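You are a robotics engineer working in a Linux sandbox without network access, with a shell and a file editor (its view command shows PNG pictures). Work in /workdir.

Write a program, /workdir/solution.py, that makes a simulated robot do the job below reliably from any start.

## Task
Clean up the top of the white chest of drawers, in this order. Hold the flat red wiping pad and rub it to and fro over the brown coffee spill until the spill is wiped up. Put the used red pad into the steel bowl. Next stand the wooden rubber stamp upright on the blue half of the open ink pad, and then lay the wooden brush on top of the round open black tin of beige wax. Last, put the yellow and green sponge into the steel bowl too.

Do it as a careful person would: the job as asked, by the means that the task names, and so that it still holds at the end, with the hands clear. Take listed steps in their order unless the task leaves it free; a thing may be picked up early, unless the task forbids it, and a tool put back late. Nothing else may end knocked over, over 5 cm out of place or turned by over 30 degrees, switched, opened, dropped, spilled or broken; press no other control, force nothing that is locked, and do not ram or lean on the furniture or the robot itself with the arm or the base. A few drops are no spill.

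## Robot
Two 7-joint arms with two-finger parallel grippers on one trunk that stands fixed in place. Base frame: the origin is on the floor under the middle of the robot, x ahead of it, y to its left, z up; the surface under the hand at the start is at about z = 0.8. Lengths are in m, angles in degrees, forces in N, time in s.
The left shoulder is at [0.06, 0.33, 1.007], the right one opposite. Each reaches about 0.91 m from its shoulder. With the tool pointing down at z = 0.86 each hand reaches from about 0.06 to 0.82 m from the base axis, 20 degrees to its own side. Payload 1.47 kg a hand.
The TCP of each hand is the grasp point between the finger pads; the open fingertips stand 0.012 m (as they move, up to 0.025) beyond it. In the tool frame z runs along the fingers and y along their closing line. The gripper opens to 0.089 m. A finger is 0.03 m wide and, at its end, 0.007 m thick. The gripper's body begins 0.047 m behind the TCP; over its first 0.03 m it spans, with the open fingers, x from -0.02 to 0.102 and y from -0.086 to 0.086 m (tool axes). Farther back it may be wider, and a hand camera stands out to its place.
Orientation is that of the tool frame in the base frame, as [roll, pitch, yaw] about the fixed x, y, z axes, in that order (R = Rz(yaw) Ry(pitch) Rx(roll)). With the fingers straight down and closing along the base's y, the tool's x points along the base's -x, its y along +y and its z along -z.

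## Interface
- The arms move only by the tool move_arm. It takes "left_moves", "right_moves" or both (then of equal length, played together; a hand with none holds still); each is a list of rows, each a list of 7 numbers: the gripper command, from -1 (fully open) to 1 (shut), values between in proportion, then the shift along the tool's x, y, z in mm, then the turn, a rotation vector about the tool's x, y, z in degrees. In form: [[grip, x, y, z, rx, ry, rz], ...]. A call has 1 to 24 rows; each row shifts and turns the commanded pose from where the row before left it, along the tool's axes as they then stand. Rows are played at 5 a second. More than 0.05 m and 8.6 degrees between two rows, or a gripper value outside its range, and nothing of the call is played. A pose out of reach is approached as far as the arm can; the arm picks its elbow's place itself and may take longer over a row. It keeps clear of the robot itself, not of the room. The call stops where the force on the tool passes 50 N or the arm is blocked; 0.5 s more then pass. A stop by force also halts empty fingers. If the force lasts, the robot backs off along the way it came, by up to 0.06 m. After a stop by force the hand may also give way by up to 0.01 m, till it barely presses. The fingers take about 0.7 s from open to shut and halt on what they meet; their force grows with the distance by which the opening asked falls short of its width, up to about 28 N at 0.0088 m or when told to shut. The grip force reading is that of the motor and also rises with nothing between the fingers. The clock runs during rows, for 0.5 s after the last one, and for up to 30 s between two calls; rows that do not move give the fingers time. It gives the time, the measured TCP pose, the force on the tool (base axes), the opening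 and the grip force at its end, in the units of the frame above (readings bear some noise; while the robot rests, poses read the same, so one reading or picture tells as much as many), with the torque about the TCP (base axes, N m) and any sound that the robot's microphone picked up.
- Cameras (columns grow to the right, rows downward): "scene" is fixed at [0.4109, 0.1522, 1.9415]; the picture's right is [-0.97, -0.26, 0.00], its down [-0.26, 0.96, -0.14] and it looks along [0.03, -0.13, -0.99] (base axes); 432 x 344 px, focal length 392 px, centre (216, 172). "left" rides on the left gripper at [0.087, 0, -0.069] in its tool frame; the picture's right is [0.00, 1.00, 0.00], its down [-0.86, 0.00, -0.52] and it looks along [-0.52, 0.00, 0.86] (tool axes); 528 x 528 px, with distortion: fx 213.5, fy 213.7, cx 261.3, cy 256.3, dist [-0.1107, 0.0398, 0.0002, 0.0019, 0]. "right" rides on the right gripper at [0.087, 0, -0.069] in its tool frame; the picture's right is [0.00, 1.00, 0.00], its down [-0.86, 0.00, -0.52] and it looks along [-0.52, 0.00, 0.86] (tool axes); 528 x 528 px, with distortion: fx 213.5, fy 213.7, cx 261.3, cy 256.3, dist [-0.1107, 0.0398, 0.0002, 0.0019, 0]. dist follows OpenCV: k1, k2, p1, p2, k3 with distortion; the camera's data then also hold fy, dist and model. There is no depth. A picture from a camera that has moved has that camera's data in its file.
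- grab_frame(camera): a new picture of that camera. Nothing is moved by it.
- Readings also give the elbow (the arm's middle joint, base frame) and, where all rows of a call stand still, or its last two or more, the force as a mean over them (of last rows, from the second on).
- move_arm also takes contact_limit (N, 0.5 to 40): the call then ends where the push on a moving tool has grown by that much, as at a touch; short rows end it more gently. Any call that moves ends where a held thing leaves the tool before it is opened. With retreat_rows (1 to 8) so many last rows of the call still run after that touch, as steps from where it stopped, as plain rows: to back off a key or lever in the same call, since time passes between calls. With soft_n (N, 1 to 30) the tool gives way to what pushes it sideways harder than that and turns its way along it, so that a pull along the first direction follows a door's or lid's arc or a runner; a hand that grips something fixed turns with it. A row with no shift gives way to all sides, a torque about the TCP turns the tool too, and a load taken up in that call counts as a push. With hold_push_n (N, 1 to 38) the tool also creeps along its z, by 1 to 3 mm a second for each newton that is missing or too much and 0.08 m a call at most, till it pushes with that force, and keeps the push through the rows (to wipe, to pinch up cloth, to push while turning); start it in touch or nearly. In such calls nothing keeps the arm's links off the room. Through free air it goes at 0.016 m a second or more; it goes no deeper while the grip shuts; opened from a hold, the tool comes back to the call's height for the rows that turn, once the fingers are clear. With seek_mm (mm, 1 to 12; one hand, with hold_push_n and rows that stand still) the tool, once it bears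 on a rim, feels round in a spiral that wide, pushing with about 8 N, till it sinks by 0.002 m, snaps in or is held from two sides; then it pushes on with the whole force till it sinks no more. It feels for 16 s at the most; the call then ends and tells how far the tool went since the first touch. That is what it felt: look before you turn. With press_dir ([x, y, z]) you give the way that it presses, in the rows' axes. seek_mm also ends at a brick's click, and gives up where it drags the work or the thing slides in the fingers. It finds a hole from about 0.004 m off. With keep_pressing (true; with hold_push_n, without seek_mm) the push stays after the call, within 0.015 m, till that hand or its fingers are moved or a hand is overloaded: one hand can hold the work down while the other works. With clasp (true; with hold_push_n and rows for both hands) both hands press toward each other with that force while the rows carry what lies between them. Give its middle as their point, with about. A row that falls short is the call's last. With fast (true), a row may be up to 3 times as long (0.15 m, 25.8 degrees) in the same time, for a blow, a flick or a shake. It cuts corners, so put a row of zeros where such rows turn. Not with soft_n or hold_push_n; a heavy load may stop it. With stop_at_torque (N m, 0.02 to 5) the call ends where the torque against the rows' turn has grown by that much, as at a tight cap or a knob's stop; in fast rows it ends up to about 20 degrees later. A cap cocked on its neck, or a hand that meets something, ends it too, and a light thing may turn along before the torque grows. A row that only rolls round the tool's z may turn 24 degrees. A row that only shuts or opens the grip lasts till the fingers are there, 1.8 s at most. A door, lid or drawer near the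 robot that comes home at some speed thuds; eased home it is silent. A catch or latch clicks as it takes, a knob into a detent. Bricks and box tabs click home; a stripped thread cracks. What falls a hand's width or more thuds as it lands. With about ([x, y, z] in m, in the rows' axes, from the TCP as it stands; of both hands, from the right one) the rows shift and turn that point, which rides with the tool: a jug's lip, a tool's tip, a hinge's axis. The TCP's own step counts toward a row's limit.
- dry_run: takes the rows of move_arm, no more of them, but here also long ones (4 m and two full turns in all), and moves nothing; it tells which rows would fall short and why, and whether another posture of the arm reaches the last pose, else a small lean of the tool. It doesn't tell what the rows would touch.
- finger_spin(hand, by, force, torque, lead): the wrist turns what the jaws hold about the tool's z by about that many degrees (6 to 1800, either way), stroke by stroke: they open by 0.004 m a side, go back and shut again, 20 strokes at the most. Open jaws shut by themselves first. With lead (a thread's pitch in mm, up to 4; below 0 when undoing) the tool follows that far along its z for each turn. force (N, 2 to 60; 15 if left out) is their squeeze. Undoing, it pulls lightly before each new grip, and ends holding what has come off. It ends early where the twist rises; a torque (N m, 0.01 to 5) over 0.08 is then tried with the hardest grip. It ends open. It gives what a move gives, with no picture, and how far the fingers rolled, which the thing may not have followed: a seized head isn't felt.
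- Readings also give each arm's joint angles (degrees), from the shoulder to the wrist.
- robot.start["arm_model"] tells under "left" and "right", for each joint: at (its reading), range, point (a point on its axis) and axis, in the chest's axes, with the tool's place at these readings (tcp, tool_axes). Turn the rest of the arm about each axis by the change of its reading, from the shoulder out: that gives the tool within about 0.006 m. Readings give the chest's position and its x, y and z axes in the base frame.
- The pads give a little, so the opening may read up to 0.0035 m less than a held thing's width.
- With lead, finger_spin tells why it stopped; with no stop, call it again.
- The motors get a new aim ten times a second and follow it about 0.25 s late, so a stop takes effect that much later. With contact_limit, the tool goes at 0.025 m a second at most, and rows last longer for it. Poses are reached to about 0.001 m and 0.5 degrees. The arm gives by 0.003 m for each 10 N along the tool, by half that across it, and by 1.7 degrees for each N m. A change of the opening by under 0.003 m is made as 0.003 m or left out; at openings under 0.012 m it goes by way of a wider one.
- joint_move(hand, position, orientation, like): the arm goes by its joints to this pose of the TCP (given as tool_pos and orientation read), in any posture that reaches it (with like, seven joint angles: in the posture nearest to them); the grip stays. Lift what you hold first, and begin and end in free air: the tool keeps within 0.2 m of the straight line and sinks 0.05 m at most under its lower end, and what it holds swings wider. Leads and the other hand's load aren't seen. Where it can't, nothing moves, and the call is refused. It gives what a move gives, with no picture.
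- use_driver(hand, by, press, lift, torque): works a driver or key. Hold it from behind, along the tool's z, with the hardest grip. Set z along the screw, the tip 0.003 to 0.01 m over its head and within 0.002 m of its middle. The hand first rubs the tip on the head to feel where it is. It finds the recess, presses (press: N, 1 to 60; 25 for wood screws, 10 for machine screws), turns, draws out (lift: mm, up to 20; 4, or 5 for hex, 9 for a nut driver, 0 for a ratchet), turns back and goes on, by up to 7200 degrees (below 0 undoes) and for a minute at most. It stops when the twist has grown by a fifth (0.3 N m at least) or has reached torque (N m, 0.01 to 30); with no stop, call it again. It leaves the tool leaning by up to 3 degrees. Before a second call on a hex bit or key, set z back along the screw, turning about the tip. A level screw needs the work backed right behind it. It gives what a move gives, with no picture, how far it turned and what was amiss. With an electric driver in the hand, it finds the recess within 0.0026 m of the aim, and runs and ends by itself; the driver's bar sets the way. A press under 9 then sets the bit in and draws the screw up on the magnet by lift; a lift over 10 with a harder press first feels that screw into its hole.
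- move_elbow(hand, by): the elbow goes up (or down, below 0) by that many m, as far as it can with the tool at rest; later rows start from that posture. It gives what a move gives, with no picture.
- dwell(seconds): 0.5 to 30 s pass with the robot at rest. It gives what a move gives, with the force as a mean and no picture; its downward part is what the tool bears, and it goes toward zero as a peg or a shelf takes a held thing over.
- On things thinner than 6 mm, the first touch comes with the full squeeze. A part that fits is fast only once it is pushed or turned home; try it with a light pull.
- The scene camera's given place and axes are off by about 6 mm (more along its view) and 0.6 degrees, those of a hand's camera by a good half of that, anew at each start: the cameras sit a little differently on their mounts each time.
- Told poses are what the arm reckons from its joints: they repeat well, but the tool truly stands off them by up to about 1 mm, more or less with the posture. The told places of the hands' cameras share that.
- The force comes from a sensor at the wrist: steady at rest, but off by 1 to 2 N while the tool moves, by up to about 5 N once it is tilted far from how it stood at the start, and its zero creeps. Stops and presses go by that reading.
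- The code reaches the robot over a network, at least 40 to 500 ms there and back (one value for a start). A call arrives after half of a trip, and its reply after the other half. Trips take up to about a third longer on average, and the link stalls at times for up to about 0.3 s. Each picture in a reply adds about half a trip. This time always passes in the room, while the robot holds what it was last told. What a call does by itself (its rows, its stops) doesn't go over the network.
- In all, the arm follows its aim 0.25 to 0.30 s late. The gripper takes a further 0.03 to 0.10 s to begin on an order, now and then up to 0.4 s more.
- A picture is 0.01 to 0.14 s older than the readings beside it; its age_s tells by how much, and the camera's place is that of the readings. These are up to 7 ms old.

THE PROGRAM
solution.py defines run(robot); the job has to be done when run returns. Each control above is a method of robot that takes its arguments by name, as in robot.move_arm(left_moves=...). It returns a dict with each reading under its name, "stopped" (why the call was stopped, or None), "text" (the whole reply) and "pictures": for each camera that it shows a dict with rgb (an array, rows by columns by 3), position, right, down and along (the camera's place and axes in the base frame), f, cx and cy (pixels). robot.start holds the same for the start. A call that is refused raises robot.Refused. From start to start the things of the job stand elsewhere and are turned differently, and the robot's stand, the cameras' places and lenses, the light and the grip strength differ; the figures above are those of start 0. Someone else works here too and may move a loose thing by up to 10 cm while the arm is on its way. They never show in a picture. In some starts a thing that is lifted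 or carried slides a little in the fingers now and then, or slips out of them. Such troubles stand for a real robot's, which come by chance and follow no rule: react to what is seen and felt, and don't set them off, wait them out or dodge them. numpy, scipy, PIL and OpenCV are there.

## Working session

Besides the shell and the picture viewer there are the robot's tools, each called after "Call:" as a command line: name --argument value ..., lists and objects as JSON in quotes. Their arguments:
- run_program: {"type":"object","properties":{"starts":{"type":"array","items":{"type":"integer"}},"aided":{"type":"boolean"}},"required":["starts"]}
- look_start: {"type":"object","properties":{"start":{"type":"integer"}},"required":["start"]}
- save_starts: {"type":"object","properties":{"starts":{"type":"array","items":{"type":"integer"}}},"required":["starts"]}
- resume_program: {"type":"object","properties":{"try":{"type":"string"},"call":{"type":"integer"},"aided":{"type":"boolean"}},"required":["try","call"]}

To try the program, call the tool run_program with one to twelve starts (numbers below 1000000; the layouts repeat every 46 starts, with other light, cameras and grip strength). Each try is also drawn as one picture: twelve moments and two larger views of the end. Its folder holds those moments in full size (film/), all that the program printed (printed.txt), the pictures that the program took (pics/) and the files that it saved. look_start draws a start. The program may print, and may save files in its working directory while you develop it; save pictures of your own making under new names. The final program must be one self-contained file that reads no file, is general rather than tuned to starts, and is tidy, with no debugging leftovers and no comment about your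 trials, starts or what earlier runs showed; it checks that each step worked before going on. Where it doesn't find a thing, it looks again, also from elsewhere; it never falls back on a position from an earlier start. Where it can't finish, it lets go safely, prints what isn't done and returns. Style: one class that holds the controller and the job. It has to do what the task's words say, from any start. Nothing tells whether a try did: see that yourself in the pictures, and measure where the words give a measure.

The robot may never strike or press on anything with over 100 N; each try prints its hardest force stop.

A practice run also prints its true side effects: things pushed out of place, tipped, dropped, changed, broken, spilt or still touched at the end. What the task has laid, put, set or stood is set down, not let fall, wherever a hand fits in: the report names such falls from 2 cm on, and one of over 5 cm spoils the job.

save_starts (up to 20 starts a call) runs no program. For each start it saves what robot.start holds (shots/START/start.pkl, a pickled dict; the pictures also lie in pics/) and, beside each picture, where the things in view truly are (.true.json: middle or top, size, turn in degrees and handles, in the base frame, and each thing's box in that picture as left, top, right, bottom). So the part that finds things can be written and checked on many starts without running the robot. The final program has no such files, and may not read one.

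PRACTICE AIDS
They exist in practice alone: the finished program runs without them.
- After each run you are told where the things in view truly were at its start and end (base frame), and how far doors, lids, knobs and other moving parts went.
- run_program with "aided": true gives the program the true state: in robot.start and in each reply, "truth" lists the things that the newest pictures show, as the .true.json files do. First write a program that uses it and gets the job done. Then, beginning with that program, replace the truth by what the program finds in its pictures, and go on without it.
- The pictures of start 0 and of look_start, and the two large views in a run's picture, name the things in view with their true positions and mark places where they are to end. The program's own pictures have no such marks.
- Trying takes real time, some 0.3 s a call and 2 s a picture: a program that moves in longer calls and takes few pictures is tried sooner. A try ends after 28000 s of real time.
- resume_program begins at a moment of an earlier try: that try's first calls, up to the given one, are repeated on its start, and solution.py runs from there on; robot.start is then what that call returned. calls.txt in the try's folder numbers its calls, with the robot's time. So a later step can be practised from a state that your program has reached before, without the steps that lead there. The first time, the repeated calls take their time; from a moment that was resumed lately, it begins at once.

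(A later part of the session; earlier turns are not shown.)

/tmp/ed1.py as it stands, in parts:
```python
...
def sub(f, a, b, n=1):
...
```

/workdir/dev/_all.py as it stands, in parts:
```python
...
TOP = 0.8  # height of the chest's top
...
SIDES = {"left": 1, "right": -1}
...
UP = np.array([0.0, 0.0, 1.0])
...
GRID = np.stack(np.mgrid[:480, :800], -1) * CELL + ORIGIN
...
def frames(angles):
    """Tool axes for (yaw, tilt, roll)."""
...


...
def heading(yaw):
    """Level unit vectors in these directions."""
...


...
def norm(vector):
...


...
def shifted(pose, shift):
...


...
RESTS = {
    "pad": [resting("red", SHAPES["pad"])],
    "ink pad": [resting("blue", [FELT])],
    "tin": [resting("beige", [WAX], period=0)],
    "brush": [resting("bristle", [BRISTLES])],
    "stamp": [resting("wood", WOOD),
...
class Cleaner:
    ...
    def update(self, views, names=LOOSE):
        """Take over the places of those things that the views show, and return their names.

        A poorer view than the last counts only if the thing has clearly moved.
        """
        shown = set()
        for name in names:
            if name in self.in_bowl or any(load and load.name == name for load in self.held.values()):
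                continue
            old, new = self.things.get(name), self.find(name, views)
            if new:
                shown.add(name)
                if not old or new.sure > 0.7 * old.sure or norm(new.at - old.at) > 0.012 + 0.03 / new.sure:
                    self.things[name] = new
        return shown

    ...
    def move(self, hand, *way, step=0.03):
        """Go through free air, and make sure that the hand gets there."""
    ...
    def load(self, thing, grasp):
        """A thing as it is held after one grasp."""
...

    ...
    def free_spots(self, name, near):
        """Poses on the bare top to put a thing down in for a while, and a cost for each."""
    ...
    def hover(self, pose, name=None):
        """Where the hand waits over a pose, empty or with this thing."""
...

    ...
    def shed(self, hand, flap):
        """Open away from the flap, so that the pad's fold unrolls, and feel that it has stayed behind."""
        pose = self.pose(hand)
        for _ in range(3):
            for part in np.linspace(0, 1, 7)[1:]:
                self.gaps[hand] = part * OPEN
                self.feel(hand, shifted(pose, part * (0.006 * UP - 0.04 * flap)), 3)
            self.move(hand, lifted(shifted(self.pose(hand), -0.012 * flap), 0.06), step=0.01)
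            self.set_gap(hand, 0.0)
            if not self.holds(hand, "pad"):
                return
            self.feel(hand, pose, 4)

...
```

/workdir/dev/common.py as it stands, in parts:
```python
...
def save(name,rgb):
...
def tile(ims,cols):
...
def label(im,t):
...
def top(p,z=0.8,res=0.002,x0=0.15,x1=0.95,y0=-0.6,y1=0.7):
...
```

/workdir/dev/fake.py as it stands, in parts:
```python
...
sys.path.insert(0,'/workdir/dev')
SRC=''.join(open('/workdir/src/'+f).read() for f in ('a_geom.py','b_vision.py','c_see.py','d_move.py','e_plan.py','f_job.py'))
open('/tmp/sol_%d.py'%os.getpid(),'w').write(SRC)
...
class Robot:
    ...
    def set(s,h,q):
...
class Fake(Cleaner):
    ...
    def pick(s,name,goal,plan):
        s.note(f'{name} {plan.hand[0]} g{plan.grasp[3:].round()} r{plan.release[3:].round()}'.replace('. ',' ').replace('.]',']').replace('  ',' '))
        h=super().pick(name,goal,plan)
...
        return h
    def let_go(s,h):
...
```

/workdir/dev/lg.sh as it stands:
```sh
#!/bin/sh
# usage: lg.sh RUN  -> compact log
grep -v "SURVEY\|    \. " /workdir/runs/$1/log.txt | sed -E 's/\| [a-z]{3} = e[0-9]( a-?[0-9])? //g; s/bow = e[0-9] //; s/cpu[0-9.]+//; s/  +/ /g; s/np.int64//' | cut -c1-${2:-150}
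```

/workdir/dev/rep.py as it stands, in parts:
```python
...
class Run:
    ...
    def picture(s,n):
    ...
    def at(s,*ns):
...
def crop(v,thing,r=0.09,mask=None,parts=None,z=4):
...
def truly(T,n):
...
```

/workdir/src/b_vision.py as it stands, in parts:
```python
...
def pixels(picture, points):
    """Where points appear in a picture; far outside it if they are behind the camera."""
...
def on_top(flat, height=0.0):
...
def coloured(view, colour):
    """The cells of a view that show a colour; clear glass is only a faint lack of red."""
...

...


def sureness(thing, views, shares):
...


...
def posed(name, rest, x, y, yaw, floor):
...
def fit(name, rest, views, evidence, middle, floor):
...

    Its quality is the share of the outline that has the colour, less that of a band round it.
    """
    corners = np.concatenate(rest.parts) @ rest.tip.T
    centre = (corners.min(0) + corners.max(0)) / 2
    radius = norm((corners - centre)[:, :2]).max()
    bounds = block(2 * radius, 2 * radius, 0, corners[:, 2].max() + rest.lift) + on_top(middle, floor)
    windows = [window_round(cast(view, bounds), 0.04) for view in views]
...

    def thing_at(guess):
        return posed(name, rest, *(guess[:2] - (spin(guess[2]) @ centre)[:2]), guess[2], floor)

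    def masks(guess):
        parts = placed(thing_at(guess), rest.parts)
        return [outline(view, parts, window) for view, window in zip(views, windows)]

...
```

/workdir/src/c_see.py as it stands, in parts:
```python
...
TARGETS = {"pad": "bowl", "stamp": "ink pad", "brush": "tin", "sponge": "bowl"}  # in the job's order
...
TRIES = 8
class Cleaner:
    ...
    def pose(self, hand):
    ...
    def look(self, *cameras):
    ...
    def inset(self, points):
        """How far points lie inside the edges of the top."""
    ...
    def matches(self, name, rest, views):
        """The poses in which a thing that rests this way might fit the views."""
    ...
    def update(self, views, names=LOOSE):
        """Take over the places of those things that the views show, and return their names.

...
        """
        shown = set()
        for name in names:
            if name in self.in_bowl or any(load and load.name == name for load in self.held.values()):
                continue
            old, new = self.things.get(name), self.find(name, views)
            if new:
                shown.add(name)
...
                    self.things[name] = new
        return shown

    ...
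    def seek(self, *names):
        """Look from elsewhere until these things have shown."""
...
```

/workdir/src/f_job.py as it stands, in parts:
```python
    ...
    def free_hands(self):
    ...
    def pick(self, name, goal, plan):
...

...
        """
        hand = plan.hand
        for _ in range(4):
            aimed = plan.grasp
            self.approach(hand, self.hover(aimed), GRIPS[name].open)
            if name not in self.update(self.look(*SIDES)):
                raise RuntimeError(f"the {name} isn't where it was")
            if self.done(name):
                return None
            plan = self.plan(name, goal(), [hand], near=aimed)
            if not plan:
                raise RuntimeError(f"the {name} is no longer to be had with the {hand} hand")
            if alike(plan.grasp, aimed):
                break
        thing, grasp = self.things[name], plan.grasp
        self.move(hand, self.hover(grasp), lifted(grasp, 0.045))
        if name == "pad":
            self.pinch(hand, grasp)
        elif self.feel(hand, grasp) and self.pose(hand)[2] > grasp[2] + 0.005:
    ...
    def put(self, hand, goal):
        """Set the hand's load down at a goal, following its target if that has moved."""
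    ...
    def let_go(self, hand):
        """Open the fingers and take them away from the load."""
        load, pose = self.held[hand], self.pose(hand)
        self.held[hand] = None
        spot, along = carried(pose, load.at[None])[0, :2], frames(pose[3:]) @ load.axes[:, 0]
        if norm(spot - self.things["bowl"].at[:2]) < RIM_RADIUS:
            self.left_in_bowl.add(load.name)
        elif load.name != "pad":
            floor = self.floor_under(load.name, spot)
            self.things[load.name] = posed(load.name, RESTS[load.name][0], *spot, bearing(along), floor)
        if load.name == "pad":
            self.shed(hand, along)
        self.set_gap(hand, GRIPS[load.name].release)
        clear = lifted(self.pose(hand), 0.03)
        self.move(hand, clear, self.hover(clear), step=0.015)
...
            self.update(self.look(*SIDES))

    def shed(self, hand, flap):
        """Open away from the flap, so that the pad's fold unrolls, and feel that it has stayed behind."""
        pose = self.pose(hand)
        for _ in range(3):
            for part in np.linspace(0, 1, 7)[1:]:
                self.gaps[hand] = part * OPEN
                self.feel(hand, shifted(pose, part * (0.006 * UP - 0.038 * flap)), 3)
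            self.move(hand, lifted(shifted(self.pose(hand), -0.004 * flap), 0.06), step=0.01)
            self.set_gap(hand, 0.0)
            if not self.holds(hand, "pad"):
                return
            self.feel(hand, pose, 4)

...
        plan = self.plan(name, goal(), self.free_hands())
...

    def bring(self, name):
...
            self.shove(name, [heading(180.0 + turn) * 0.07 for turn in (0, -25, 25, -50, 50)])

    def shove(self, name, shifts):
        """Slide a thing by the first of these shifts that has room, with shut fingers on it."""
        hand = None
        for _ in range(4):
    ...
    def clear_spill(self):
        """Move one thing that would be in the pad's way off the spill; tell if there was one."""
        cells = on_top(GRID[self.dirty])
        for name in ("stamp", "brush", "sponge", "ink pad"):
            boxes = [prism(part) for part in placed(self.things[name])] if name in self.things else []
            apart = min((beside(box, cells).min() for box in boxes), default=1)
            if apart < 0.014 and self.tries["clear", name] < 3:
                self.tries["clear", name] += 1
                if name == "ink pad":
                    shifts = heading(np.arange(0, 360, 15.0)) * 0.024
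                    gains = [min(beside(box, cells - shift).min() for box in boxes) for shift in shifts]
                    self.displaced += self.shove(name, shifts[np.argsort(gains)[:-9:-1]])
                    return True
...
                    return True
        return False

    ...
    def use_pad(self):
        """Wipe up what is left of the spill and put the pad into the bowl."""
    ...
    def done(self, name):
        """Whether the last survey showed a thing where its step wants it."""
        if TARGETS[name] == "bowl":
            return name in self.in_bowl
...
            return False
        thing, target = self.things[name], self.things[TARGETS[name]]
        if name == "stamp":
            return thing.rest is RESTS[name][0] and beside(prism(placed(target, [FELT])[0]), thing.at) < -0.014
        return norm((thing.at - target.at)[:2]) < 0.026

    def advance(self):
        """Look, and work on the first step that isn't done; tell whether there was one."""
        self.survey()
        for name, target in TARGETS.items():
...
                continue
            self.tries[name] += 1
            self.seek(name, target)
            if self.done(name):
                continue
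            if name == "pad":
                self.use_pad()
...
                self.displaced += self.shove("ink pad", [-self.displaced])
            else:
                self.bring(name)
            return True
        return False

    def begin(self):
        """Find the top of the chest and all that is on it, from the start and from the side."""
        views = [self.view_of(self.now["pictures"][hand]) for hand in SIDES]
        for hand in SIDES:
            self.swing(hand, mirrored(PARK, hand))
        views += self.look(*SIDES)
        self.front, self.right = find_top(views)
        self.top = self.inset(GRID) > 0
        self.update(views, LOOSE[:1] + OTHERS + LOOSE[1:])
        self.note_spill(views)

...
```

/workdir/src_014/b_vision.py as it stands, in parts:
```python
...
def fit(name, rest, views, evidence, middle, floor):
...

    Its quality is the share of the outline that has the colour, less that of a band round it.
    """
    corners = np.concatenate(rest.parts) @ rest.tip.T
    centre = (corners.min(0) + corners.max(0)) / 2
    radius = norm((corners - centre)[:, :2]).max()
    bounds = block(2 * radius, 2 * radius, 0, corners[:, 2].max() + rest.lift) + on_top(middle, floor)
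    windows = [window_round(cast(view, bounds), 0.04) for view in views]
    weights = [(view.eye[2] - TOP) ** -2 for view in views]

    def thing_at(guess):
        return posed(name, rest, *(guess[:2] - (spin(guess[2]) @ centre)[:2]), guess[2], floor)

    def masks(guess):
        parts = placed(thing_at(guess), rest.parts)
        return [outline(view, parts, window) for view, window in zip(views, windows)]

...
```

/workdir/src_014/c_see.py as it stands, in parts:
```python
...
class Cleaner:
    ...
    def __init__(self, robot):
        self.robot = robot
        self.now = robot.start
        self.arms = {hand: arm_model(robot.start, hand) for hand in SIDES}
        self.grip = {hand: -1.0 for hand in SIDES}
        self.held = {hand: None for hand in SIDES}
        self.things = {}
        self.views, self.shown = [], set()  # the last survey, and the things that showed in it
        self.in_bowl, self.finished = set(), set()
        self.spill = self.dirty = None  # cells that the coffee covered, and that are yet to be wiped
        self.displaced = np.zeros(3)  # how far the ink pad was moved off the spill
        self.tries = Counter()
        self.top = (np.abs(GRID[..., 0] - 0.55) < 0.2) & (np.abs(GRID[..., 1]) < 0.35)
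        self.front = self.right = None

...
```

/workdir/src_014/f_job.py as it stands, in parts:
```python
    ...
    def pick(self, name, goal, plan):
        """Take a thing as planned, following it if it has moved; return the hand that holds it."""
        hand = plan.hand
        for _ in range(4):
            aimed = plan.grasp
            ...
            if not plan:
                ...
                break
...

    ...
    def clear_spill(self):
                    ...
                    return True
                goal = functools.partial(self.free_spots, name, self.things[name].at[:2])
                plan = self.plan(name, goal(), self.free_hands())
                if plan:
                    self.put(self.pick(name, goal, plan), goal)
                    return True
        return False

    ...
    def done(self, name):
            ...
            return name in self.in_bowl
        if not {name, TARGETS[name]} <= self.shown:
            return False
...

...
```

```bash
cd /workdir && cat > /tmp/e.py <<'EOF'
exec(open('/tmp/ed1.py').read())
sub('f_job.py','0.006 * UP - 0.04 * flap','0.006 * UP - 0.038 * flap')
sub('f_job.py','shifted(self.pose(hand), -0.012 * flap), 0.06)','shifted(self.pose(hand), -0.004 * flap), 0.06)')
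sub('b_vision.py','''def sureness(thing, views, shares):
    """How well views fix a thing's place, from the share of it that each shows and from how near."""
    return sum(share ** 2 / norm(view.eye - thing.at) for view, share in zip(views, shares))
''','''def precision(view, spot):
    """How finely a view places what lies at a spot: the nearer and the steeper, the better."""
    offset = view.eye - on_top(spot[:2])
    return offset[2] / (offset @ offset)


def sureness(thing, views, shares):
    """How well views fix a thing's place, given the share of it that each shows."""
    return sum(share ** 2 * precision(view, thing.at) for view, share in zip(views, shares))
''')
sub('b_vision.py','weights = [(view.eye[2] - TOP) ** -2 for view in views]','weights = [precision(view, middle) ** 2 for view in views]')
sub('c_see.py','''        A poorer view than the last counts only if the thing has clearly moved.
''','''        A poorer view than the last counts only if the thing has tipped or clearly moved.
''')
sub('c_see.py','''                if not old or new.sure > 0.7 * old.sure or norm(new.at - old.at) > 0.012 + 0.03 / new.sure:
''','''                if (not old or new.sure > 0.7 * old.sure or norm(new.at - old.at) > 0.012 + 0.03 / new.sure
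                        or new.axes[:, 2] @ old.axes[:, 2] < 0.5):
''')
sub('c_see.py','''        self.finished = set()
''','')
sub('f_job.py','''        """Take a thing as planned, following it if it has moved; return the hand that holds it."""
''','''        """Take a thing as planned, following it if it has moved.

        Return the hand that holds it, or None if from close by it proves to be at its target.
        """
''')
sub('f_job.py','''                raise RuntimeError(f"the {name} isn't where it was")
            plan = self.plan(name, goal(), [hand], near=aimed)
''','''                raise RuntimeError(f"the {name} isn't where it was")
            if self.done(name):
                return None
            plan = self.plan(name, goal(), [hand], near=aimed)
''')
sub('f_job.py','''        self.move(hand, clear, self.hover(clear), step=0.015)

''','''        self.move(hand, clear, self.hover(clear), step=0.015)
        if load.name in self.things:
            self.update(self.look(*SIDES))

''')
sub('f_job.py','''    def bring(self, name):
        """Take a thing to its target, or to where that is easier, by way of the bare top."""
        goals = (lambda: self.goal(name), lambda: self.free_spots(name, np.array([self.front + 0.17, 0.0])))
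        for goal in goals:
            plan = self.plan(name, goal(), self.free_hands())
            if plan:
                return self.put(self.pick(name, goal, plan), goal)
        self.shove(name, [heading(180.0 + turn) * 0.07 for turn in (0, -25, 25, -50, 50)])
''','''    def carry(self, name, goal):
        """Take a thing to a goal; tell whether there was a way to."""
        plan = self.plan(name, goal(), self.free_hands())
        if plan and self.pick(name, goal, plan):
            self.put(plan.hand, goal)
        return plan is not None

    def bring(self, name):
        """Take a thing to its target, or else to where that is easier."""
        roomy = np.array([self.front + 0.17, 0.0])
        if not (self.carry(name, lambda: self.goal(name)) or self.carry(name, lambda: self.free_spots(name, roomy))):
            self.shove(name, [heading(180.0 + turn) * 0.07 for turn in (0, -25, 25, -50, 50)])
''')
sub('f_job.py','''                goal = functools.partial(self.free_spots, name, self.things[name].at[:2])
                plan = self.plan(name, goal(), self.free_hands())
                if plan:
                    self.put(self.pick(name, goal, plan), goal)
                    return True
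''','''                if self.carry(name, functools.partial(self.free_spots, name, self.things[name].at[:2])):
                    return True
''')
s=open('/workdir/src/f_job.py').read()
a=s.index('        for name, target in TARGETS.items():\n            if not self.done(name) and'); b=s.index('    def begin(')
s=s[:a]+'''        for name, target in TARGETS.items():
            if self.done(name) or self.tries[name] == TRIES:
                continue
            self.tries[name] += 1
            self.seek(name, target)
            if self.done(name):
                continue
            if name == "pad":
                self.use_pad()
            elif name == "stamp" and norm(self.displaced) > 0.03:
                self.displaced += self.shove("ink pad", [-self.displaced])
            else:
                self.bring(name)
            return True
        return False

'''+s[b:]
open('/workdir/src/f_job.py','w').write(s)
sub('f_job.py','''        if not {name, TARGETS[name]} <= self.shown:''','''        if not {name, TARGETS[name]} <= self.shown & self.things.keys():''')
p='/workdir/dev/fake.py'; s=open(p).read()
s=s.replace("h=super().pick(name,goal,plan); del s.world[name]; return h","h=super().pick(name,goal,plan)\n        if h: del s.world[name]\n        return h")
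open(p,'w').write(s)
EOF
python3 /tmp/e.py && ./build.sh dev/trace.py && python3 dev/fake.py 17 12 | cut -c1-300
```

```text
1636 solution.py
17 cpu 9 sim 144 calls 60 pad r g[-10  0 -4] r[15 -0 0] | stroke -15 0.10 1.00 | stamp r g[60 0 0] r[61 -0 0] | brush l g[-114  40  -0] r[-50 40 -0] | sponge r g[62 28 0] r[-90 13  0] ['All done.']
12 cpu 8 sim 188 calls 80 SHOVE ink pad [0.024 0.   ] | pad r g[366  0  4] r[-0 -0 0] | stroke 15 0.10 1.00 | stamp l g[345  0  0] r[-42 -0  0] | brush l g[ 1 15 0] r[10 15 -0] | sponge l g[84 28 0] r[-60 28  0] | sponge r g[30 15 0] r[-0 -0 0] ['All done.']
```

Call:
run_program --starts '[17,23,33,45,42,25]' --aided true

```text
start 17: the program ran to its end; ended at 275 s after 142 calls; force stops 0; side effects: none; picture: runs/023_start17/film.png
truly, at the start (base frame, m): scouring pad middle [0.335, -0.204, 0.805], turned 80.0 degrees; steel bowl middle [0.6, -0.36, 0.848], turned -91.0 degrees; rubber stamp middle [0.293, 0.222, 0.839], turned 0.0 degrees; ink pad middle [0.309, 0.097, 0.807], turned 1.0 degrees; pale wax brush middle [0.553, -0.158, 0.818], turned -24.0 degrees; open tin of shoe wax middle [0.677, -0.183, 0.809], turned 96.0 degrees; sponge middle [0.441, 0.295, 0.816]; ink pad lid middle [0.307, 0.17, 0.802], turned to 180.0 degrees (shut 0.0, open 180.0); proofer spray middle [0.474, -0.4, 0.85], turned -151.0 degrees; job card middle [0.33, 0.3, 0.801], turned -85.0 degrees; dial middle [0.61, 0.3, 0.848], turned to 0.0 degrees (shut 0.0, open 355.0); kitchen timer middle [0.61, 0.3, 0.817], turned -90.0 degrees
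truly, at the end (base frame, m): scouring pad middle [0.601, -0.368, 0.823]; steel bowl middle [0.6, -0.36, 0.848], turned -91.0 degrees; rubber stamp middle [0.31, 0.097, 0.853], turned 6.0 degrees; ink pad middle [0.309, 0.097, 0.807], turned 1.0 degrees; pale wax brush middle [0.674, -0.183, 0.836], turned 40.0 degrees; open tin of shoe wax middle [0.677, -0.183, 0.809], turned 97.0 degrees; sponge middle [0.599, -0.354, 0.841], turned -115.0 degrees; proofer spray middle [0.474, -0.4, 0.85], turned -151.0 degrees; measuring jug middle [0.535, 0.44, 0.872], turned 0.0 degrees; job card middle [0.33, 0.3, 0.801], turned -85.0 degrees; dial middle [0.61, 0.3, 0.848], turned to 0.0 degrees (shut 0.0, open 355.0); navy shoelace middle [0.373, 0.477, 0.802]; kitchen timer middle [0.61, 0.3, 0.817], turned -90.0 degrees; ink pad lid middle [0.307, 0.17, 0.802], turned to 180.0 degrees (shut 0.0, open 180.0)
truly, parts that move: ink pad lid turns from 0 (shut) to 180 (open) degrees: 180 at the start, 180 to 180 on the way, 180 at the end; dial turns from 0 (shut) to 355 (open) degrees: 0 at the start, 0 to 0 on the way, 0 at the end; top right supply chest drawer slides from 0 (shut) to 393 (open) mm: 0 at the start, 0 to 0 on the way, 0 at the end; second right supply chest drawer slides from 0 (shut) to 393 (open) mm: 0 at the start, 0 to 0 on the way, 0 at the end; top left supply chest drawer slides from 0 (shut) to 393 (open) mm: 0 at the start, 0 to 0 on the way, 0 at the end; second left supply chest drawer slides from 0 (shut) to 393 (open) mm: 0 at the start, 0 to 0 on the way, 0 at the end; hot tap turns from 0 (shut) to 85 (open) degrees: 0 at the start, 0 to 0 on the way, 0 at the end
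Trouble: no way to get at the stamp
All done.

start 23: the program ran to its end; ended at 313 s after 171 calls; force stops 0; side effects: none; picture: runs/023_start23/film.png
truly, at the start (base frame, m): scouring pad middle [0.376, -0.154, 0.805], turned 53.0 degrees; steel bowl middle [0.638, -0.295, 0.848], turned -162.0 degrees; rubber stamp middle [0.364, -0.002, 0.839], turned -161.0 degrees; ink pad middle [0.606, 0.229, 0.807], turned -78.0 degrees; pale wax brush middle [0.765, -0.007, 0.818], turned -7.0 degrees; open tin of shoe wax middle [0.754, 0.124, 0.809], turned 12.0 degrees; sponge middle [0.471, 0.257, 0.816]; proofer spray trigger middle [0.38, -0.301, 0.98], turned to -0.0 degrees (shut 0.0, open 20.0); proofer spray middle [0.38, -0.332, 0.912], turned -90.0 degrees; job card middle [0.38, 0.35, 0.801], turned -85.0 degrees; cream cleaner middle [0.626, -0.086, 1.513], turned -91.0 degrees
truly, at the end (base frame, m): scouring pad middle [0.647, -0.303, 0.825]; steel bowl middle [0.64, -0.297, 0.848], turned -161.0 degrees; rubber stamp middle [0.606, 0.227, 0.853], turned -78.0 degrees; ink pad middle [0.606, 0.229, 0.807], turned -78.0 degrees; pale wax brush middle [0.74, -0.012, 0.818], turned 174.0 degrees; open tin of shoe wax middle [0.754, 0.124, 0.809], turned 12.0 degrees; sponge middle [0.636, -0.299, 0.842], turned 77.0 degrees; proofer spray trigger middle [0.38, -0.301, 0.98], turned to -0.0 degrees (shut 0.0, open 20.0); proofer spray middle [0.38, -0.332, 0.912], turned -90.0 degrees; job card middle [0.38, 0.35, 0.801], turned -85.0 degrees; measuring jug middle [0.585, 0.49, 0.872], turned 0.0 degrees; dial middle [0.66, 0.35, 0.848], turned to 0.0 degrees (shut 0.0, open 355.0); navy shoelace middle [0.423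, 0.527, 0.802]; kitchen timer middle [0.66, 0.35, 0.817], turned -90.0 degrees
truly, parts that move: proofer spray trigger turns from 0 (shut) to 20 (open) degrees: -0 at the start, -0 to -0 on the way, -0 at the end; dial turns from 0 (shut) to 355 (open) degrees: 0 at the start, 0 to 0 on the way, 0 at the end; top right supply chest drawer slides from 0 (shut) to 393 (open) mm: 0 at the start, 0 to 0 on the way, 0 at the end; ink pad lid turns from 0 (shut) to 180 (open) degrees: 180 at the start, 180 to 180 on the way, 180 at the end; hot tap turns from 0 (shut) to 85 (open) degrees: 0 at the start, 0 to 0 on the way, 0 at the end; tap spout turns from 0 (shut) to 60 (open) degrees: 0 at the start, 0 to 0 on the way, 0 at the end
Not done: the brush isn't at the tin

start 33: the program ran to its end; ended at 372 s after 225 calls; force stops 0; side effects: jug tipped; jug was pushed out of place; picture: runs/023_start33/film.png
truly, at the start (base frame, m): scouring pad middle [0.44, -0.16, 0.805], turned -90.0 degrees; steel bowl middle [0.634, -0.21, 0.848], turned -98.0 degrees; rubber stamp middle [0.645, 0.02, 0.839], turned 13.0 degrees; ink pad middle [0.496, 0.172, 0.807], turned -170.0 degrees; pale wax brush middle [0.729, 0.151, 0.818], turned -141.0 degrees; open tin of shoe wax middle [0.792, -0.007, 0.809], turned 48.0 degrees; sponge middle [0.613, 0.304, 0.816]; proofer spray trigger middle [0.43, -0.351, 0.98], turned to -0.0 degrees (shut 0.0, open 20.0); proofer spray middle [0.43, -0.382, 0.912], turned -90.0 degrees; ink pad lid middle [0.509, 0.1, 0.802], turned to 180.0 degrees (shut 0.0, open 180.0); job card middle [0.43, 0.3, 0.801], turned -85.0 degrees
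truly, at the end (base frame, m): scouring pad middle [0.642, -0.214, 0.847]; steel bowl middle [0.634, -0.21, 0.848], turned -98.0 degrees; rubber stamp middle [0.494, 0.17, 0.853], turned 11.0 degrees; ink pad middle [0.496, 0.172, 0.807], turned -170.0 degrees; pale wax brush middle [0.79, -0.009, 0.836], turned -160.0 degrees; open tin of shoe wax middle [0.791, -0.008, 0.809], turned 48.0 degrees; sponge middle [0.613, 0.304, 0.816], turned -81.0 degrees; proofer spray trigger middle [0.43, -0.351, 0.98], turned to -0.0 degrees (shut 0.0, open 20.0); proofer spray middle [0.43, -0.382, 0.912], turned -90.0 degrees; job card middle [0.43, 0.3, 0.801], turned -85.0 degrees; navy shoelace middle [0.473, 0.477, 0.802]; ink pad lid middle [0.509, 0.1, 0.802], turned to 180.0 degrees (shut 0.0, open 180.0); dial middle [0.711, 0.297, 0.848], turned to 0.5 degrees (shut 0.0, open 355.0)
truly, parts that move: proofer spray trigger turns from 0 (shut) to 20 (open) degrees: -0 at the start, -0 to -0 on the way, -0 at the end; ink pad lid turns from 0 (shut) to 180 (open) degrees: 180 at the start, 180 to 180 on the way, 180 at the end; dial turns from 0 (shut) to 355 (open) degrees: 0 at the start, 0 to 0.5 on the way, 0.5 at the end; top right supply chest drawer slides from 0 (shut) to 393 (open) mm: 0 at the start, 0 to 0 on the way, 0 at the end
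Trouble: a finger met something beside the sponge
Trouble: the left hand fell short
Trouble: the left hand fell short
Trouble: a finger met something beside the sponge
Trouble: a finger met something beside the sponge
Trouble: a finger met something beside the sponge
Trouble: a finger met something beside the sponge
Trouble: a finger met something beside the sponge
Not done: the sponge isn't at the bowl

start 45: the program ran to its end; ended at 311 s after 172 calls; force stops 0; side effects: none; picture: runs/023_start45/film.png
truly, at the start (base frame, m): scouring pad middle [0.378, -0.167, 0.805], turned 113.0 degrees; steel bowl middle [0.637, -0.295, 0.848], turned 23.0 degrees; rubber stamp middle [0.314, 0.177, 0.839], turned -150.0 degrees; ink pad middle [0.463, 0.153, 0.807], turned 175.0 degrees; pale wax brush middle [0.599, 0.037, 0.818], turned -40.0 degrees; open tin of shoe wax middle [0.749, -0.006, 0.809], turned -17.0 degrees; sponge middle [0.52, 0.352, 0.816]; proofer spray trigger middle [0.38, -0.301, 0.98], turned to -0.0 degrees (shut 0.0, open 20.0); proofer spray middle [0.38, -0.332, 0.912], turned -90.0 degrees; ink pad lid middle [0.457, 0.08, 0.802], turned to 180.0 degrees (shut 0.0, open 180.0); job card middle [0.38, 0.35, 0.801], turned -85.0 degrees
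truly, at the end (base frame, m): scouring pad middle [0.627, -0.293, 0.823]; steel bowl middle [0.637, -0.295, 0.848], turned 23.0 degrees; rubber stamp middle [0.479, 0.151, 0.853], turned 167.0 degrees; ink pad middle [0.469, 0.152, 0.807], turned 174.0 degrees; pale wax brush middle [0.748, -0.007, 0.836], turned -20.0 degrees; open tin of shoe wax middle [0.749, -0.006, 0.809], turned -17.0 degrees; sponge middle [0.638, -0.301, 0.837], turned 42.0 degrees; proofer spray trigger middle [0.38, -0.301, 0.98], turned to -0.0 degrees (shut 0.0, open 20.0); proofer spray middle [0.38, -0.332, 0.912], turned -90.0 degrees; job card middle [0.38, 0.35, 0.801], turned -85.0 degrees; measuring jug middle [0.585, 0.49, 0.872], turned 0.0 degrees; dial middle [0.66, 0.35, 0.848], turned to 0.0 degrees (shut 0.0, open 355.0); navy shoelace middle [0.423, 0.527, 0.802]; kitchen timer middle [0.66, 0.35, 0.817], turned -90.0 degrees; ink pad lid middle [0.462, 0.079, 0.802], turned to 180.0 degrees (shut 0.0, open 180.0)
truly, parts that move: proofer spray trigger turns from 0 (shut) to 20 (open) degrees: -0 at the start, -0 to -0 on the way, -0 at the end; ink pad lid turns from 0 (shut) to 180 (open) degrees: 180 at the start, 180 to 180 on the way, 180 at the end; dial turns from 0 (shut) to 355 (open) degrees: 0 at the start, 0 to 0 on the way, 0 at the end; top right supply chest drawer slides from 0 (shut) to 393 (open) mm: 0 at the start, 0 to 0 on the way, 0 at the end; top left supply chest drawer slides from 0 (shut) to 393 (open) mm: 0 at the start, 0 to 0 on the way, 0 at the end; second right supply chest drawer slides from 0 (shut) to 393 (open) mm: 0 at the start, 0 to 0 on the way, 0 at the end; hot tap turns from 0 (shut) to 85 (open) degrees: 0 at the start,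 0 to 0 on the way, 0 at the end; second left supply chest drawer slides from 0 (shut) to 393 (open) mm: 0 at the start, 0 to 0 on the way, 0 at the end
All done.

start 42: the program ran to its end; ended at 213 s after 117 calls; force stops 0; side effects: none; picture: runs/023_start42/film.png
truly, at the start (base frame, m): scouring pad middle [0.349, -0.266, 0.805], turned 179.0 degrees; steel bowl middle [0.648, -0.218, 0.848], turned 4.0 degrees; rubber stamp middle [0.391, 0.185, 0.839], turned -104.0 degrees; ink pad middle [0.599, 0.112, 0.807], turned -81.0 degrees; pale wax brush middle [0.6, -0.04, 0.818], turned -90.0 degrees; open tin of shoe wax middle [0.728, 0.022, 0.809], turned 148.0 degrees; sponge middle [0.563, 0.269, 0.816]; proofer spray trigger middle [0.38, -0.351, 0.98], turned to -0.0 degrees (shut 0.0, open 20.0); proofer spray middle [0.38, -0.382, 0.912], turned -90.0 degrees; job card middle [0.38, 0.3, 0.801], turned -85.0 degrees; measuring jug middle [0.585, 0.44, 0.872], turned 0.0 degrees; dial middle [0.66, 0.3, 0.848], turned to 0.0 degrees (shut 0.0, open 355.0)
truly, at the end (base frame, m): scouring pad middle [0.652, -0.225, 0.82]; steel bowl middle [0.648, -0.219, 0.848], turned 4.0 degrees; rubber stamp middle [0.598, 0.111, 0.853], turned -82.0 degrees; ink pad middle [0.599, 0.112, 0.807], turned -81.0 degrees; pale wax brush middle [0.732, 0.021, 0.836], turned -150.0 degrees; open tin of shoe wax middle [0.728, 0.022, 0.809], turned 148.0 degrees; sponge middle [0.651, -0.219, 0.837], turned -118.0 degrees; proofer spray trigger middle [0.38, -0.351, 0.98], turned to -0.0 degrees (shut 0.0, open 20.0); proofer spray middle [0.38, -0.382, 0.912], turned -90.0 degrees; measuring jug middle [0.585, 0.44, 0.872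], turned 0.0 degrees; job card middle [0.38, 0.3, 0.801], turned -85.0 degrees; navy shoelace middle [0.423, 0.477, 0.802]; dial middle [0.66, 0.3, 0.848], turned to 0.0 degrees (shut 0.0, open 355.0); kitchen timer middle [0.66, 0.3, 0.817], turned -90.0 degrees
truly, parts that move: proofer spray trigger turns from 0 (shut) to 20 (open) degrees: -0 at the start, -0 to -0 on the way, -0 at the end; dial turns from 0 (shut) to 355 (open) degrees: 0 at the start, 0 to 0 on the way, 0 at the end; ink pad lid turns from 0 (shut) to 180 (open) degrees: 180 at the start, 180 to 180 on the way, 180 at the end
Trouble: the stamp slipped out of the fingers
All done.

start 25: the program ran to its end; ended at 181 s after 102 calls; force stops 0; side effects: none; picture: runs/023_start25/film.png
truly, at the start (base frame, m): scouring pad middle [0.313, -0.129, 0.805], turned 13.0 degrees; steel bowl middle [0.538, -0.296, 0.848], turned -5.0 degrees; rubber stamp middle [0.285, -0.002, 0.839], turned -23.0 degrees; ink pad middle [0.56, 0.113, 0.807], turned -132.0 degrees; pale wax brush middle [0.546, -0.103, 0.818], turned 76.0 degrees; open tin of shoe wax middle [0.559, -0.018, 0.809], turned -178.0 degrees; sponge middle [0.455, 0.294, 0.816]; proofer spray middle [0.469, -0.4, 0.848], turned -140.0 degrees; proofer spray trigger middle [0.537, -0.429, 0.857], turned to -0.0 degrees (shut 0.0, open 20.0); job card middle [0.33, 0.3, 0.801], turned -85.0 degrees; top right supply chest drawer middle [0.421, -0.187, 0.68], slid to 0.0 (shut 0.0, open 0.393)
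truly, at the end (base frame, m): scouring pad middle [0.542, -0.31, 0.825]; steel bowl middle [0.538, -0.297, 0.848], turned -5.0 degrees; rubber stamp middle [0.558, 0.109, 0.853], turned 49.0 degrees; ink pad middle [0.56, 0.113, 0.807], turned -132.0 degrees; pale wax brush middle [0.556, -0.015, 0.836], turned 80.0 degrees; open tin of shoe wax middle [0.559, -0.018, 0.809], turned -178.0 degrees; sponge middle [0.541, -0.297, 0.839], turned 120.0 degrees; proofer spray middle [0.469, -0.4, 0.848], turned -140.0 degrees; measuring jug middle [0.535, 0.44, 0.872], turned 0.0 degrees; proofer spray trigger middle [0.537, -0.429, 0.857], turned to -0.0 degrees (shut 0.0, open 20.0); job card middle [0.33, 0.3, 0.801], turned -85.0 degrees; dial middle [0.61, 0.3, 0.848], turned to 0.0 degrees (shut 0.0, open 355.0); navy shoelace middle [0.373, 0.477, 0.802]; kitchen timer middle [0.61, 0.3, 0.817], turned -90.0 degrees; cream cleaner middle [0.576, -0.136, 1.513], turned -91.0 degrees
truly, parts that move: proofer spray trigger turns from 0 (shut) to 20 (open) degrees: -0 at the start, -0 to -0 on the way, -0 at the end; top right supply chest drawer slides from 0 (shut) to 393 (open) mm: 0 at the start, 0 to 0 on the way, 0 at the end; dial turns from 0 (shut) to 355 (open) degrees: 0 at the start, 0 to 0 on the way, 0 at the end; ink pad lid turns from 0 (shut) to 180 (open) degrees: 180 at the start, 180 to 180 on the way, 180 at the end; hot tap turns from 0 (shut) to 85 (open) degrees: 0 at the start, 0 to 0 on the way, 0 at the end
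All done.
```

```bash
cd /workdir && dev/lg.sh 023_start17 135 | sed -n '11,36p'; echo ==23; dev/lg.sh 023_start23 135 | sed -n '/SHOVE/,$p' | head -24;  echo ==33; dev/lg.sh 023_start33 175 | sed -n '1,2p;/PICK sponge/,$p' | head -24
```

```text
[31 62s] LOWER pad [ 0.6 -0.368 0.858 -0. -0. 0. ]
[33 70s] SHED
[65 124s] see 2 sta = e3 a2 | spo q0.90 e5 | tin q0.98 e11! 
[65 124s] done: ['pad'] pad z 0.837
[65 124s] PICK stamp right [ 0.294 0.219 0.858 60. 0. 0. ] -> [ 0.309 0.096 0.872 61.25 -0. 0. ]
[68 132s] see 2 | sta q0.93 e5 a-4 | spo q0.94 e2 | tin = e11! 
[75 145s] see 2 | tin = e11! 
[75 145s] LOWER stamp [ 0.309 0.096 0.872 67. -0. 0. ]
[81 153s] see 2 | sta q0.96 e7 a2 | tin = e11! 
[84 159s] see 2 sta = e7 a2 | spo q0.90 e5 | tin q0.98 e12! 
[84 159s] done: ['pad', 'stamp'] pad z 0.837
[84 159s] PICK brush left [ 0.553 -0.157 0.832 247.5 40. 0. ] -> [ 0.684 -0.173 0.85 -50. 40. 0. ]
[87 167s] see 2 | bru q0.89 e4 a0 | tin q0.85 e2 
[94 181s] see 2 | spo - | tin - 
[94 181s] SIGHT tin
[97 185s] see 2 
[98 188s] LOWER brush [ 0.676 -0.185 0.85 -50. 40. -0. ]
[105 198s] see 2 bow q0.49 e4 | bru q0.75 e4 a1 | spo - | tin - 
[108 204s] see 2 sta q0.72 rest1 e22! a7 | spo q0.91 e5 | tin - 
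[108 204s] done: ['pad', 'brush'] pad z 0.837
[108 204s] SHOVE stamp
[108 204s] TROUBLE no way to get at the stamp ['advance', 'bring', 'shove', 'shove', 'plan_shove']
[110 204s] see 2 sta q0.72 rest1 e22! a8 | bru q0.90 e11! a0 | spo q0.91 e5 | ink q0.40 e19! a2 | tin - 
[110 204s] done: ['pad', 'brush'] pad z 0.837
[110 204s] PICK stamp right [ 0.293 0.175 0.833 284. 30. 0. ] -> [ 0.309 0.099 0.872 -87. -60. -0. ]
[113 213s] see 2 | sta q0.98 e7 a1 | bru = e11! a0 | spo q0.93 e10! | ink q0.98 e6 a0 | tin - 
==23
[63 106s] SHOVE brush
[68 114s] see 2 | bru q0.95 e2 a-2 | tin = e11! 
[73 126s] shoved [-0.07 0. 0. ]
[76 130s] see 2 sta = e3 a-0 | bru q0.80 e6 a2 | tin = e11! 
[76 130s] done: ['pad', 'stamp'] pad z 0.839
[76 130s] SHOVE brush
[79 135s] see 2 | bru q0.56 e4 a-1 | tin = e11! 
[84 146s] shoved [-0.07 0. 0. ]
[87 150s] see 2 sta = e3 a-0 | bru q0.76 e4 a1 | tin = e11! 
[87 150s] done: ['pad', 'stamp'] pad z 0.839
[87 150s] SHOVE brush
[90 156s] see 2 | bru q0.42 e3 a-2 | tin = e11! 
[95 168s] shoved [-0.07 0. 0. ]
[98 171s] see 2 sta = e3 a-0 | bru q0.84 e7 a0 | tin = e11! 
[98 171s] done: ['pad', 'stamp'] pad z 0.839
[98 171s] SHOVE brush
[101 176s] see 2 | bru q0.62 e3 a-1 | tin = e11! 
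[106 189s] shoved [-0.07 0. 0. ]
[109 193s] see 2 sta = e3 a-0 | bru q0.78 e5 a2 | tin = e11! 
[109 193s] done: ['pad', 'stamp'] pad z 0.839
[109 193s] SHOVE brush
[112 198s] see 2 | bru q0.40 e3 a-1 | tin = e11! 
[117 211s] shoved [-0.07 0. 0. ]
[120 215s] see 2 sta = e3 a-0 | bru q0.75 e5 a2 | tin = e11! 
==33
[4 7s] see 4 bow q0.42 e8 | bot q0.58 e10! | tim q0.81 e8 | jug - | car q0.87 e3 | pad q0.88 e5 a-0 | sta q0.84 e1 a1 | bru q0.77 e5 a2 | spo q0.83 e7 | ink q0.90 e3 a0 | tin 
[4 7s] top 0.342 -0.448 spill ((2496), array([ 0.513, -0.002]))
[95 161s] PICK sponge left [ 0.618 0.322 0.832 280. 40. 0. ] -> [ 0.635 -0.211 0.865 -45. 25. 0. ]
[99 170s] see 2 | spo q0.99 e2 
[102 176s] TROUBLE a finger met something beside the sponge ['advance', 'bring', 'carry', 'pick', 'pick']
[107 183s] see 2 sta q0.84 e5 a0 | bru q0.87 e2 a9 | spo q0.92 e7 | ink q0.88 e5 a0 | tin - 
[107 183s] done: ['pad', 'stamp', 'brush'] pad z 0.847
[107 183s] PICK sponge left [ 0.617 0.322 0.832 278.5 40. 0. ] -> [ 0.633 -0.213 0.865 -45. 25. 0. ]
[111 191s] see 2 | sta q0.96 e6 a-0 | spo q0.99 e4 | ink q0.96 e5 a0 | tin q0.67 e23! 
[113 194s] TROUBLE the left hand fell short ['advance', 'bring', 'carry', 'pick', 'pick', 'move']
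[118 201s] see 2 sta q0.82 e5 a-11 | bru q0.84 e1 a9 | spo q0.91 e8 | ink q0.84 e5 a-0 | tin - 
[118 201s] done: ['pad', 'stamp'] pad z 0.847
[118 201s] PICK brush left [ 0.782 -0.014 0.85 309. 40. 0. ] -> [ 0.783 -0.017 0.855 67.45 36.583 -27.808]
[121 206s] see 2 bow q0.46 e2 a-11 | bru q0.82 e1 a0 | tin - 
[128 217s] see 2 bow q0.47 e2 a-11 | tin q0.83 e2 
[128 217s] LOWER brush [ 0.781 -0.011 0.853 -69.096 39.122 14.238]
[134 225s] see 2 bow q0.46 e2 a-11 | bru q0.94 e3 a1 | tin - 
[137 230s] see 2 sta q0.82 e5 a-1 | spo q0.92 e8 | ink q0.87 e5 a1 | tin - 
[137 230s] done: ['pad', 'stamp', 'brush'] pad z 0.847
[137 230s] PICK sponge left [ 0.618 0.322 0.832 279.25 40. 0. ] -> [ 0.633 -0.213 0.865 -45. 25. -0. ]
[141 239s] see 2 | sta q0.97 e7 a0 | spo q0.99 e3 | ink q0.97 e5 a-0 
[143 242s] TROUBLE the left hand fell short ['advance', 'bring', 'carry', 'pick', 'pick', 'move']
[148 249s] see 2 sta q0.83 e5 a-0 | bru q0.88 e4 a7 | spo q0.91 e8 | ink q0.88 e5 a1 | tin - 
[148 249s] done: ['pad', 'stamp', 'brush'] pad z 0.847
```

```bash
cd /workdir && grep -A32 "SHED" runs/023_start17/log.txt | grep "{} \|'contact_limit': 4" | cut -c1-120; cat > /tmp/d2.py <<'EOF'
exec(open('/workdir/dev/rep.py').read())
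ims=[]
R=Run('023_start23')
for n in (68,79,90,101):
    V=R.at(n-1,n); b=truly(R.truth,'brush'); v=min(V,key=lambda v:norm(v.eye-b.at))
    ims.append(label(crop(v,b,0.1,coloured(v,'bristle'),z=3),n))
R=Run('023_start33'); V=R.at(-1,-2,3,4); c=R.c; c.top=c.inset(GRID)>0; c.update(V,['bowl','bottle','timer'])
jug=posed('jug',RESTS['jug'][0],0.635,0.44,0,0)
for t in c.matches('jug',RESTS['jug'][0],V): print(t.at,t.quality,t.shown)
for v in V: ims.append(crop(v,jug,0.3,coloured(v,'glass'),z=1))
save('m.png',tile(ims,4))
EOF
python3 /tmp/d2.py
```

```text
[41 81s]    . right 1 {} [ 0.601 -0.327  0.924] F [-0.1  0.   0.1] gap 0.0061 22.0 
[42 86s]    . right 16 {'contact_limit': 4} [ 0.6   -0.366  0.858] F [0.2 0.1 0.5] gap 0.0061 21.8 
[50 97s]    . right 1 {} [ 0.6   -0.326  0.924] F [0.  0.1 0.4] gap 0.0061 22.2 
[51 101s]    . right 16 {'contact_limit': 4} [ 0.599 -0.369  0.859] F [ 0.1 -0.8  1. ] gap 0.0055 21.3 
[59 113s]    . right 1 {} [ 0.6   -0.326  0.924] F [-0.1  0.2  0.1] gap 0.0061 21.7 
[60 117s]    . right 16 {'contact_limit': 4} [ 0.6   -0.368  0.858] F [-0.2 -1.1  1.8] gap 0.0055 21.7 
[61 119s]    . right 1 {} [ 0.6   -0.367  0.858] F [-0.1  0.1  0.1] gap 0.0887 0.0 
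[71 140s]    . right 1 {} [0.288 0.223 0.859] F [-0.1  0.6  1.9] gap 0.0307 21.7 
[0.627 0.448 0.8  ] 0.4188664985492323 1.0
[ 0.397 -0.363  0.8  ] 0.2507132374130489 0.3975880912003015
[0.464 0.562 0.8  ] 0.037608082114301666 0.33663845223700123
[0.602 0.405 0.8  ] 0.2399940919745588 1.0
[0.625 0.444 0.8  ] 0.38854452748366997 1.0
[0.58  0.398 0.8  ] 0.3302507959649979 1.0
[0.629 0.448 0.8  ] 0.38381300916311756 1.0
[ 0.434 -0.342  0.8  ] 0.12834239198514716 0.7251426242868786
[0.456 0.521 0.8  ] 0.013689525231730004 0.857428001140576
[0.584 0.408 0.8  ] 0.32324418654390524 1.0
[0.696 0.462 0.8  ] -0.08031761097116585 0.7616917446116307
```

View /workdir/view/m.png

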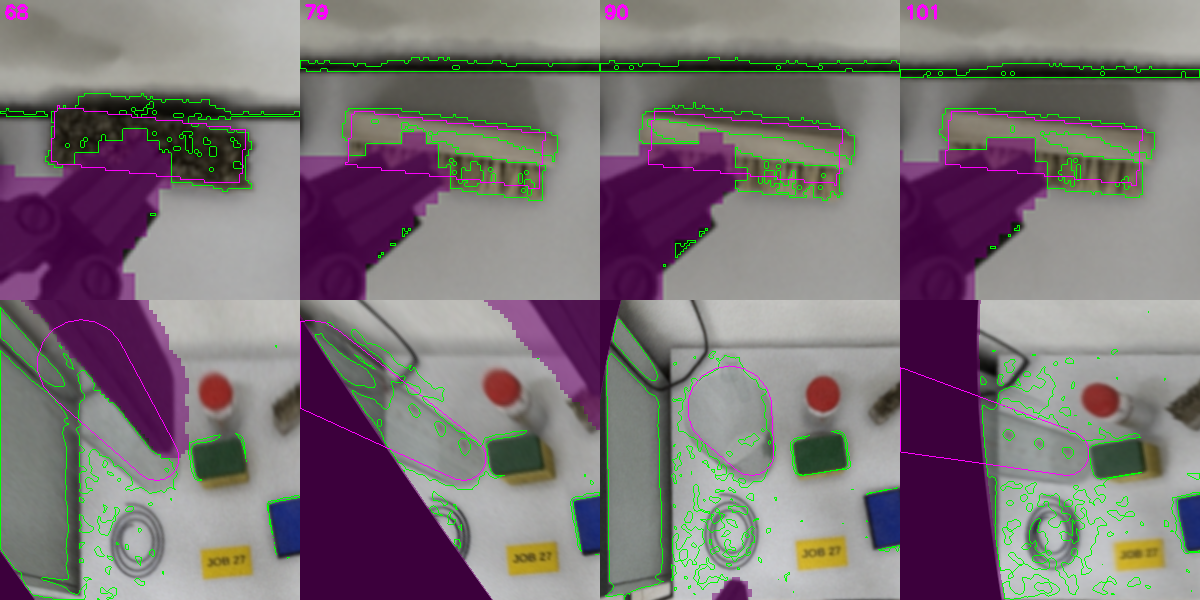

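```bash
cd /workdir && cat > /tmp/d2.py <<'EOF'
exec(open('/workdir/dev/rep.py').read())
ims=[]
for run in ('023_start17','020_start31','020_start12','023_start25','023_start42'):
    R=Run(run); ns=[n for n in sorted(R.index) if n>0 and R.shots[R.index[n]][3]['right'] and R.shots[R.index[n]][3]['right'].name=='pad']
    row=[]
    for n in ns[:2]:
        sh=R.shots[R.index[n]]; p=R.picture(n); tcp=np.array(sh[2]['right_tool_pos']); u,v=pixels(p,tcp-[0,0,0.04]); d=norm(tcp-p['position']); k=int(min(0.11/d*213,130))
        im=cv2.getRectSubPix(p['rgb'],(2*k,2*k),(float(u),float(v))); row.append(label(cv2.resize((255*(im/255.)**0.7).astype(np.uint8),(260,260),interpolation=cv2.INTER_CUBIC),f"{run[9:]} {sh[2]['right_finger_gap']}"))
    t=R.shots[R.index[ns[1]]][5]['scouring pad']; R.at(ns[1]); c=R.c; pose=c.pose('right'); ax=frames(pose[3:])@c.held['right'].axes
    print(run,((np.array(t.get('corners',[t['centre']])+[t['centre']])-pose[:3])@ax*1000).round().tolist())
    ims.append(np.concatenate(row,0))
save('m.png',tile(ims,5))
EOF
python3 /tmp/d2.py; grep -h -A3 "PICK pad" runs/023_start17/log.txt runs/020_start31/log.txt | grep -v "see " | cut -c1-130;  grep -h "hold_push_n': 4\|contact_limit': 3}.*0\.8[12]" runs/023_start17/log.txt runs/020_start31/log.txt runs/020_start12/log.txt| cut -c1-130
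```

```text
023_start17 [[-19.0, 42.0, -12.0], [-24.0, -37.0, -19.0], [29.0, -51.0, -118.0], [34.0, 46.0, -117.0], [8.0, -1.0, -52.0]]
020_start31 [[19.0, -44.0, -115.0], [31.0, 54.0, -113.0], [-26.0, 58.0, -13.0], [-9.0, -30.0, -16.0], [8.0, 12.0, -52.0]]
020_start12 [[-15.0, -46.0, -14.0], [17.0, -49.0, -114.0], [12.0, 49.0, -108.0], [-23.0, 39.0, -18.0], [4.0, 0.0, -49.0]]
023_start25 [[-20.0, -38.0, -16.0], [8.0, -53.0, -108.0], [9.0, 47.0, -17.0], [-19.0, 47.0, -10.0], [2.0, -1.0, -44.0]]
023_start42 [[-13.0, -31.0, -7.0], [5.0, -40.0, -112.0], [14.0, 59.0, -40.0], [-24.0, 57.0, -11.0], [1.0, 11.0, -46.0]]
[6 7s] PICK pad right [  0.342  -0.164   0.825 -10.75    0.     -3.5  ] -> [ 0.6   -0.368  0.858 -0.    -0.     0.   ]
[8 16s]    . joint_move right 
[13 24s]    . right 13 {'contact_limit': 3} [ 0.346 -0.154  0.82 ] F [-0.2  0.5  1.6] gap 0.078 0.4  the row's line, as far along 
--
[6 7s] PICK pad right [ 0.437 -0.244  0.825 90.     0.     3.5  ] -> [ 0.65  -0.316  0.858 -0.    -0.     0.   ]
[8 16s]    . right 1 {} [ 0.437 -0.243  0.925] F [-0.4 -0.1  0. ] gap 0.078 0.0 
[12 22s]    . right 13 {'contact_limit': 3} [ 0.438 -0.255  0.819] F [-0.6  0.   1.9] gap 0.0784 1.0  the row's line, as far along
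[13 24s]    . right 13 {'contact_limit': 3} [ 0.346 -0.154  0.82 ] F [-0.2  0.5  1.6] gap 0.078 0.4  the row's line, as far along 
[14 26s]    . right 2 {'hold_push_n': 4} [ 0.346 -0.153  0.819] F [-0.3 -0.3  3.9] gap 0.0783 1.1 
[15 28s]    . right 3 {'hold_push_n': 4} [ 0.346 -0.154  0.83 ] F [-0.9 -2.3  5.2] gap 0.0064 18.2 
[12 22s]    . right 13 {'contact_limit': 3} [ 0.438 -0.255  0.819] F [-0.6  0.   1.9] gap 0.0784 1.0  the row's line, as far along
[13 23s]    . right 2 {'hold_push_n': 4} [ 0.438 -0.255  0.819] F [-0.3  0.9  3.6] gap 0.0784 1.2 
[14 26s]    . right 3 {'hold_push_n': 4} [ 0.438 -0.255  0.83 ] F [-2.3  0.5  4.3] gap 0.0064 18.3 
[22 37s]    . right 13 {'contact_limit': 3} [ 0.367 -0.155  0.819] F [ 0.  -0.2  1.3] gap 0.078 0.3  the row's line, as far along 
[23 38s]    . right 2 {'hold_push_n': 4} [ 0.367 -0.155  0.819] F [ 0.2 -0.1  2.1] gap 0.0784 0.9 
[24 42s]    . right 3 {'hold_push_n': 4} [ 0.368 -0.155  0.83 ] F [0.4 1.9 4. ] gap 0.007 17.9 
```

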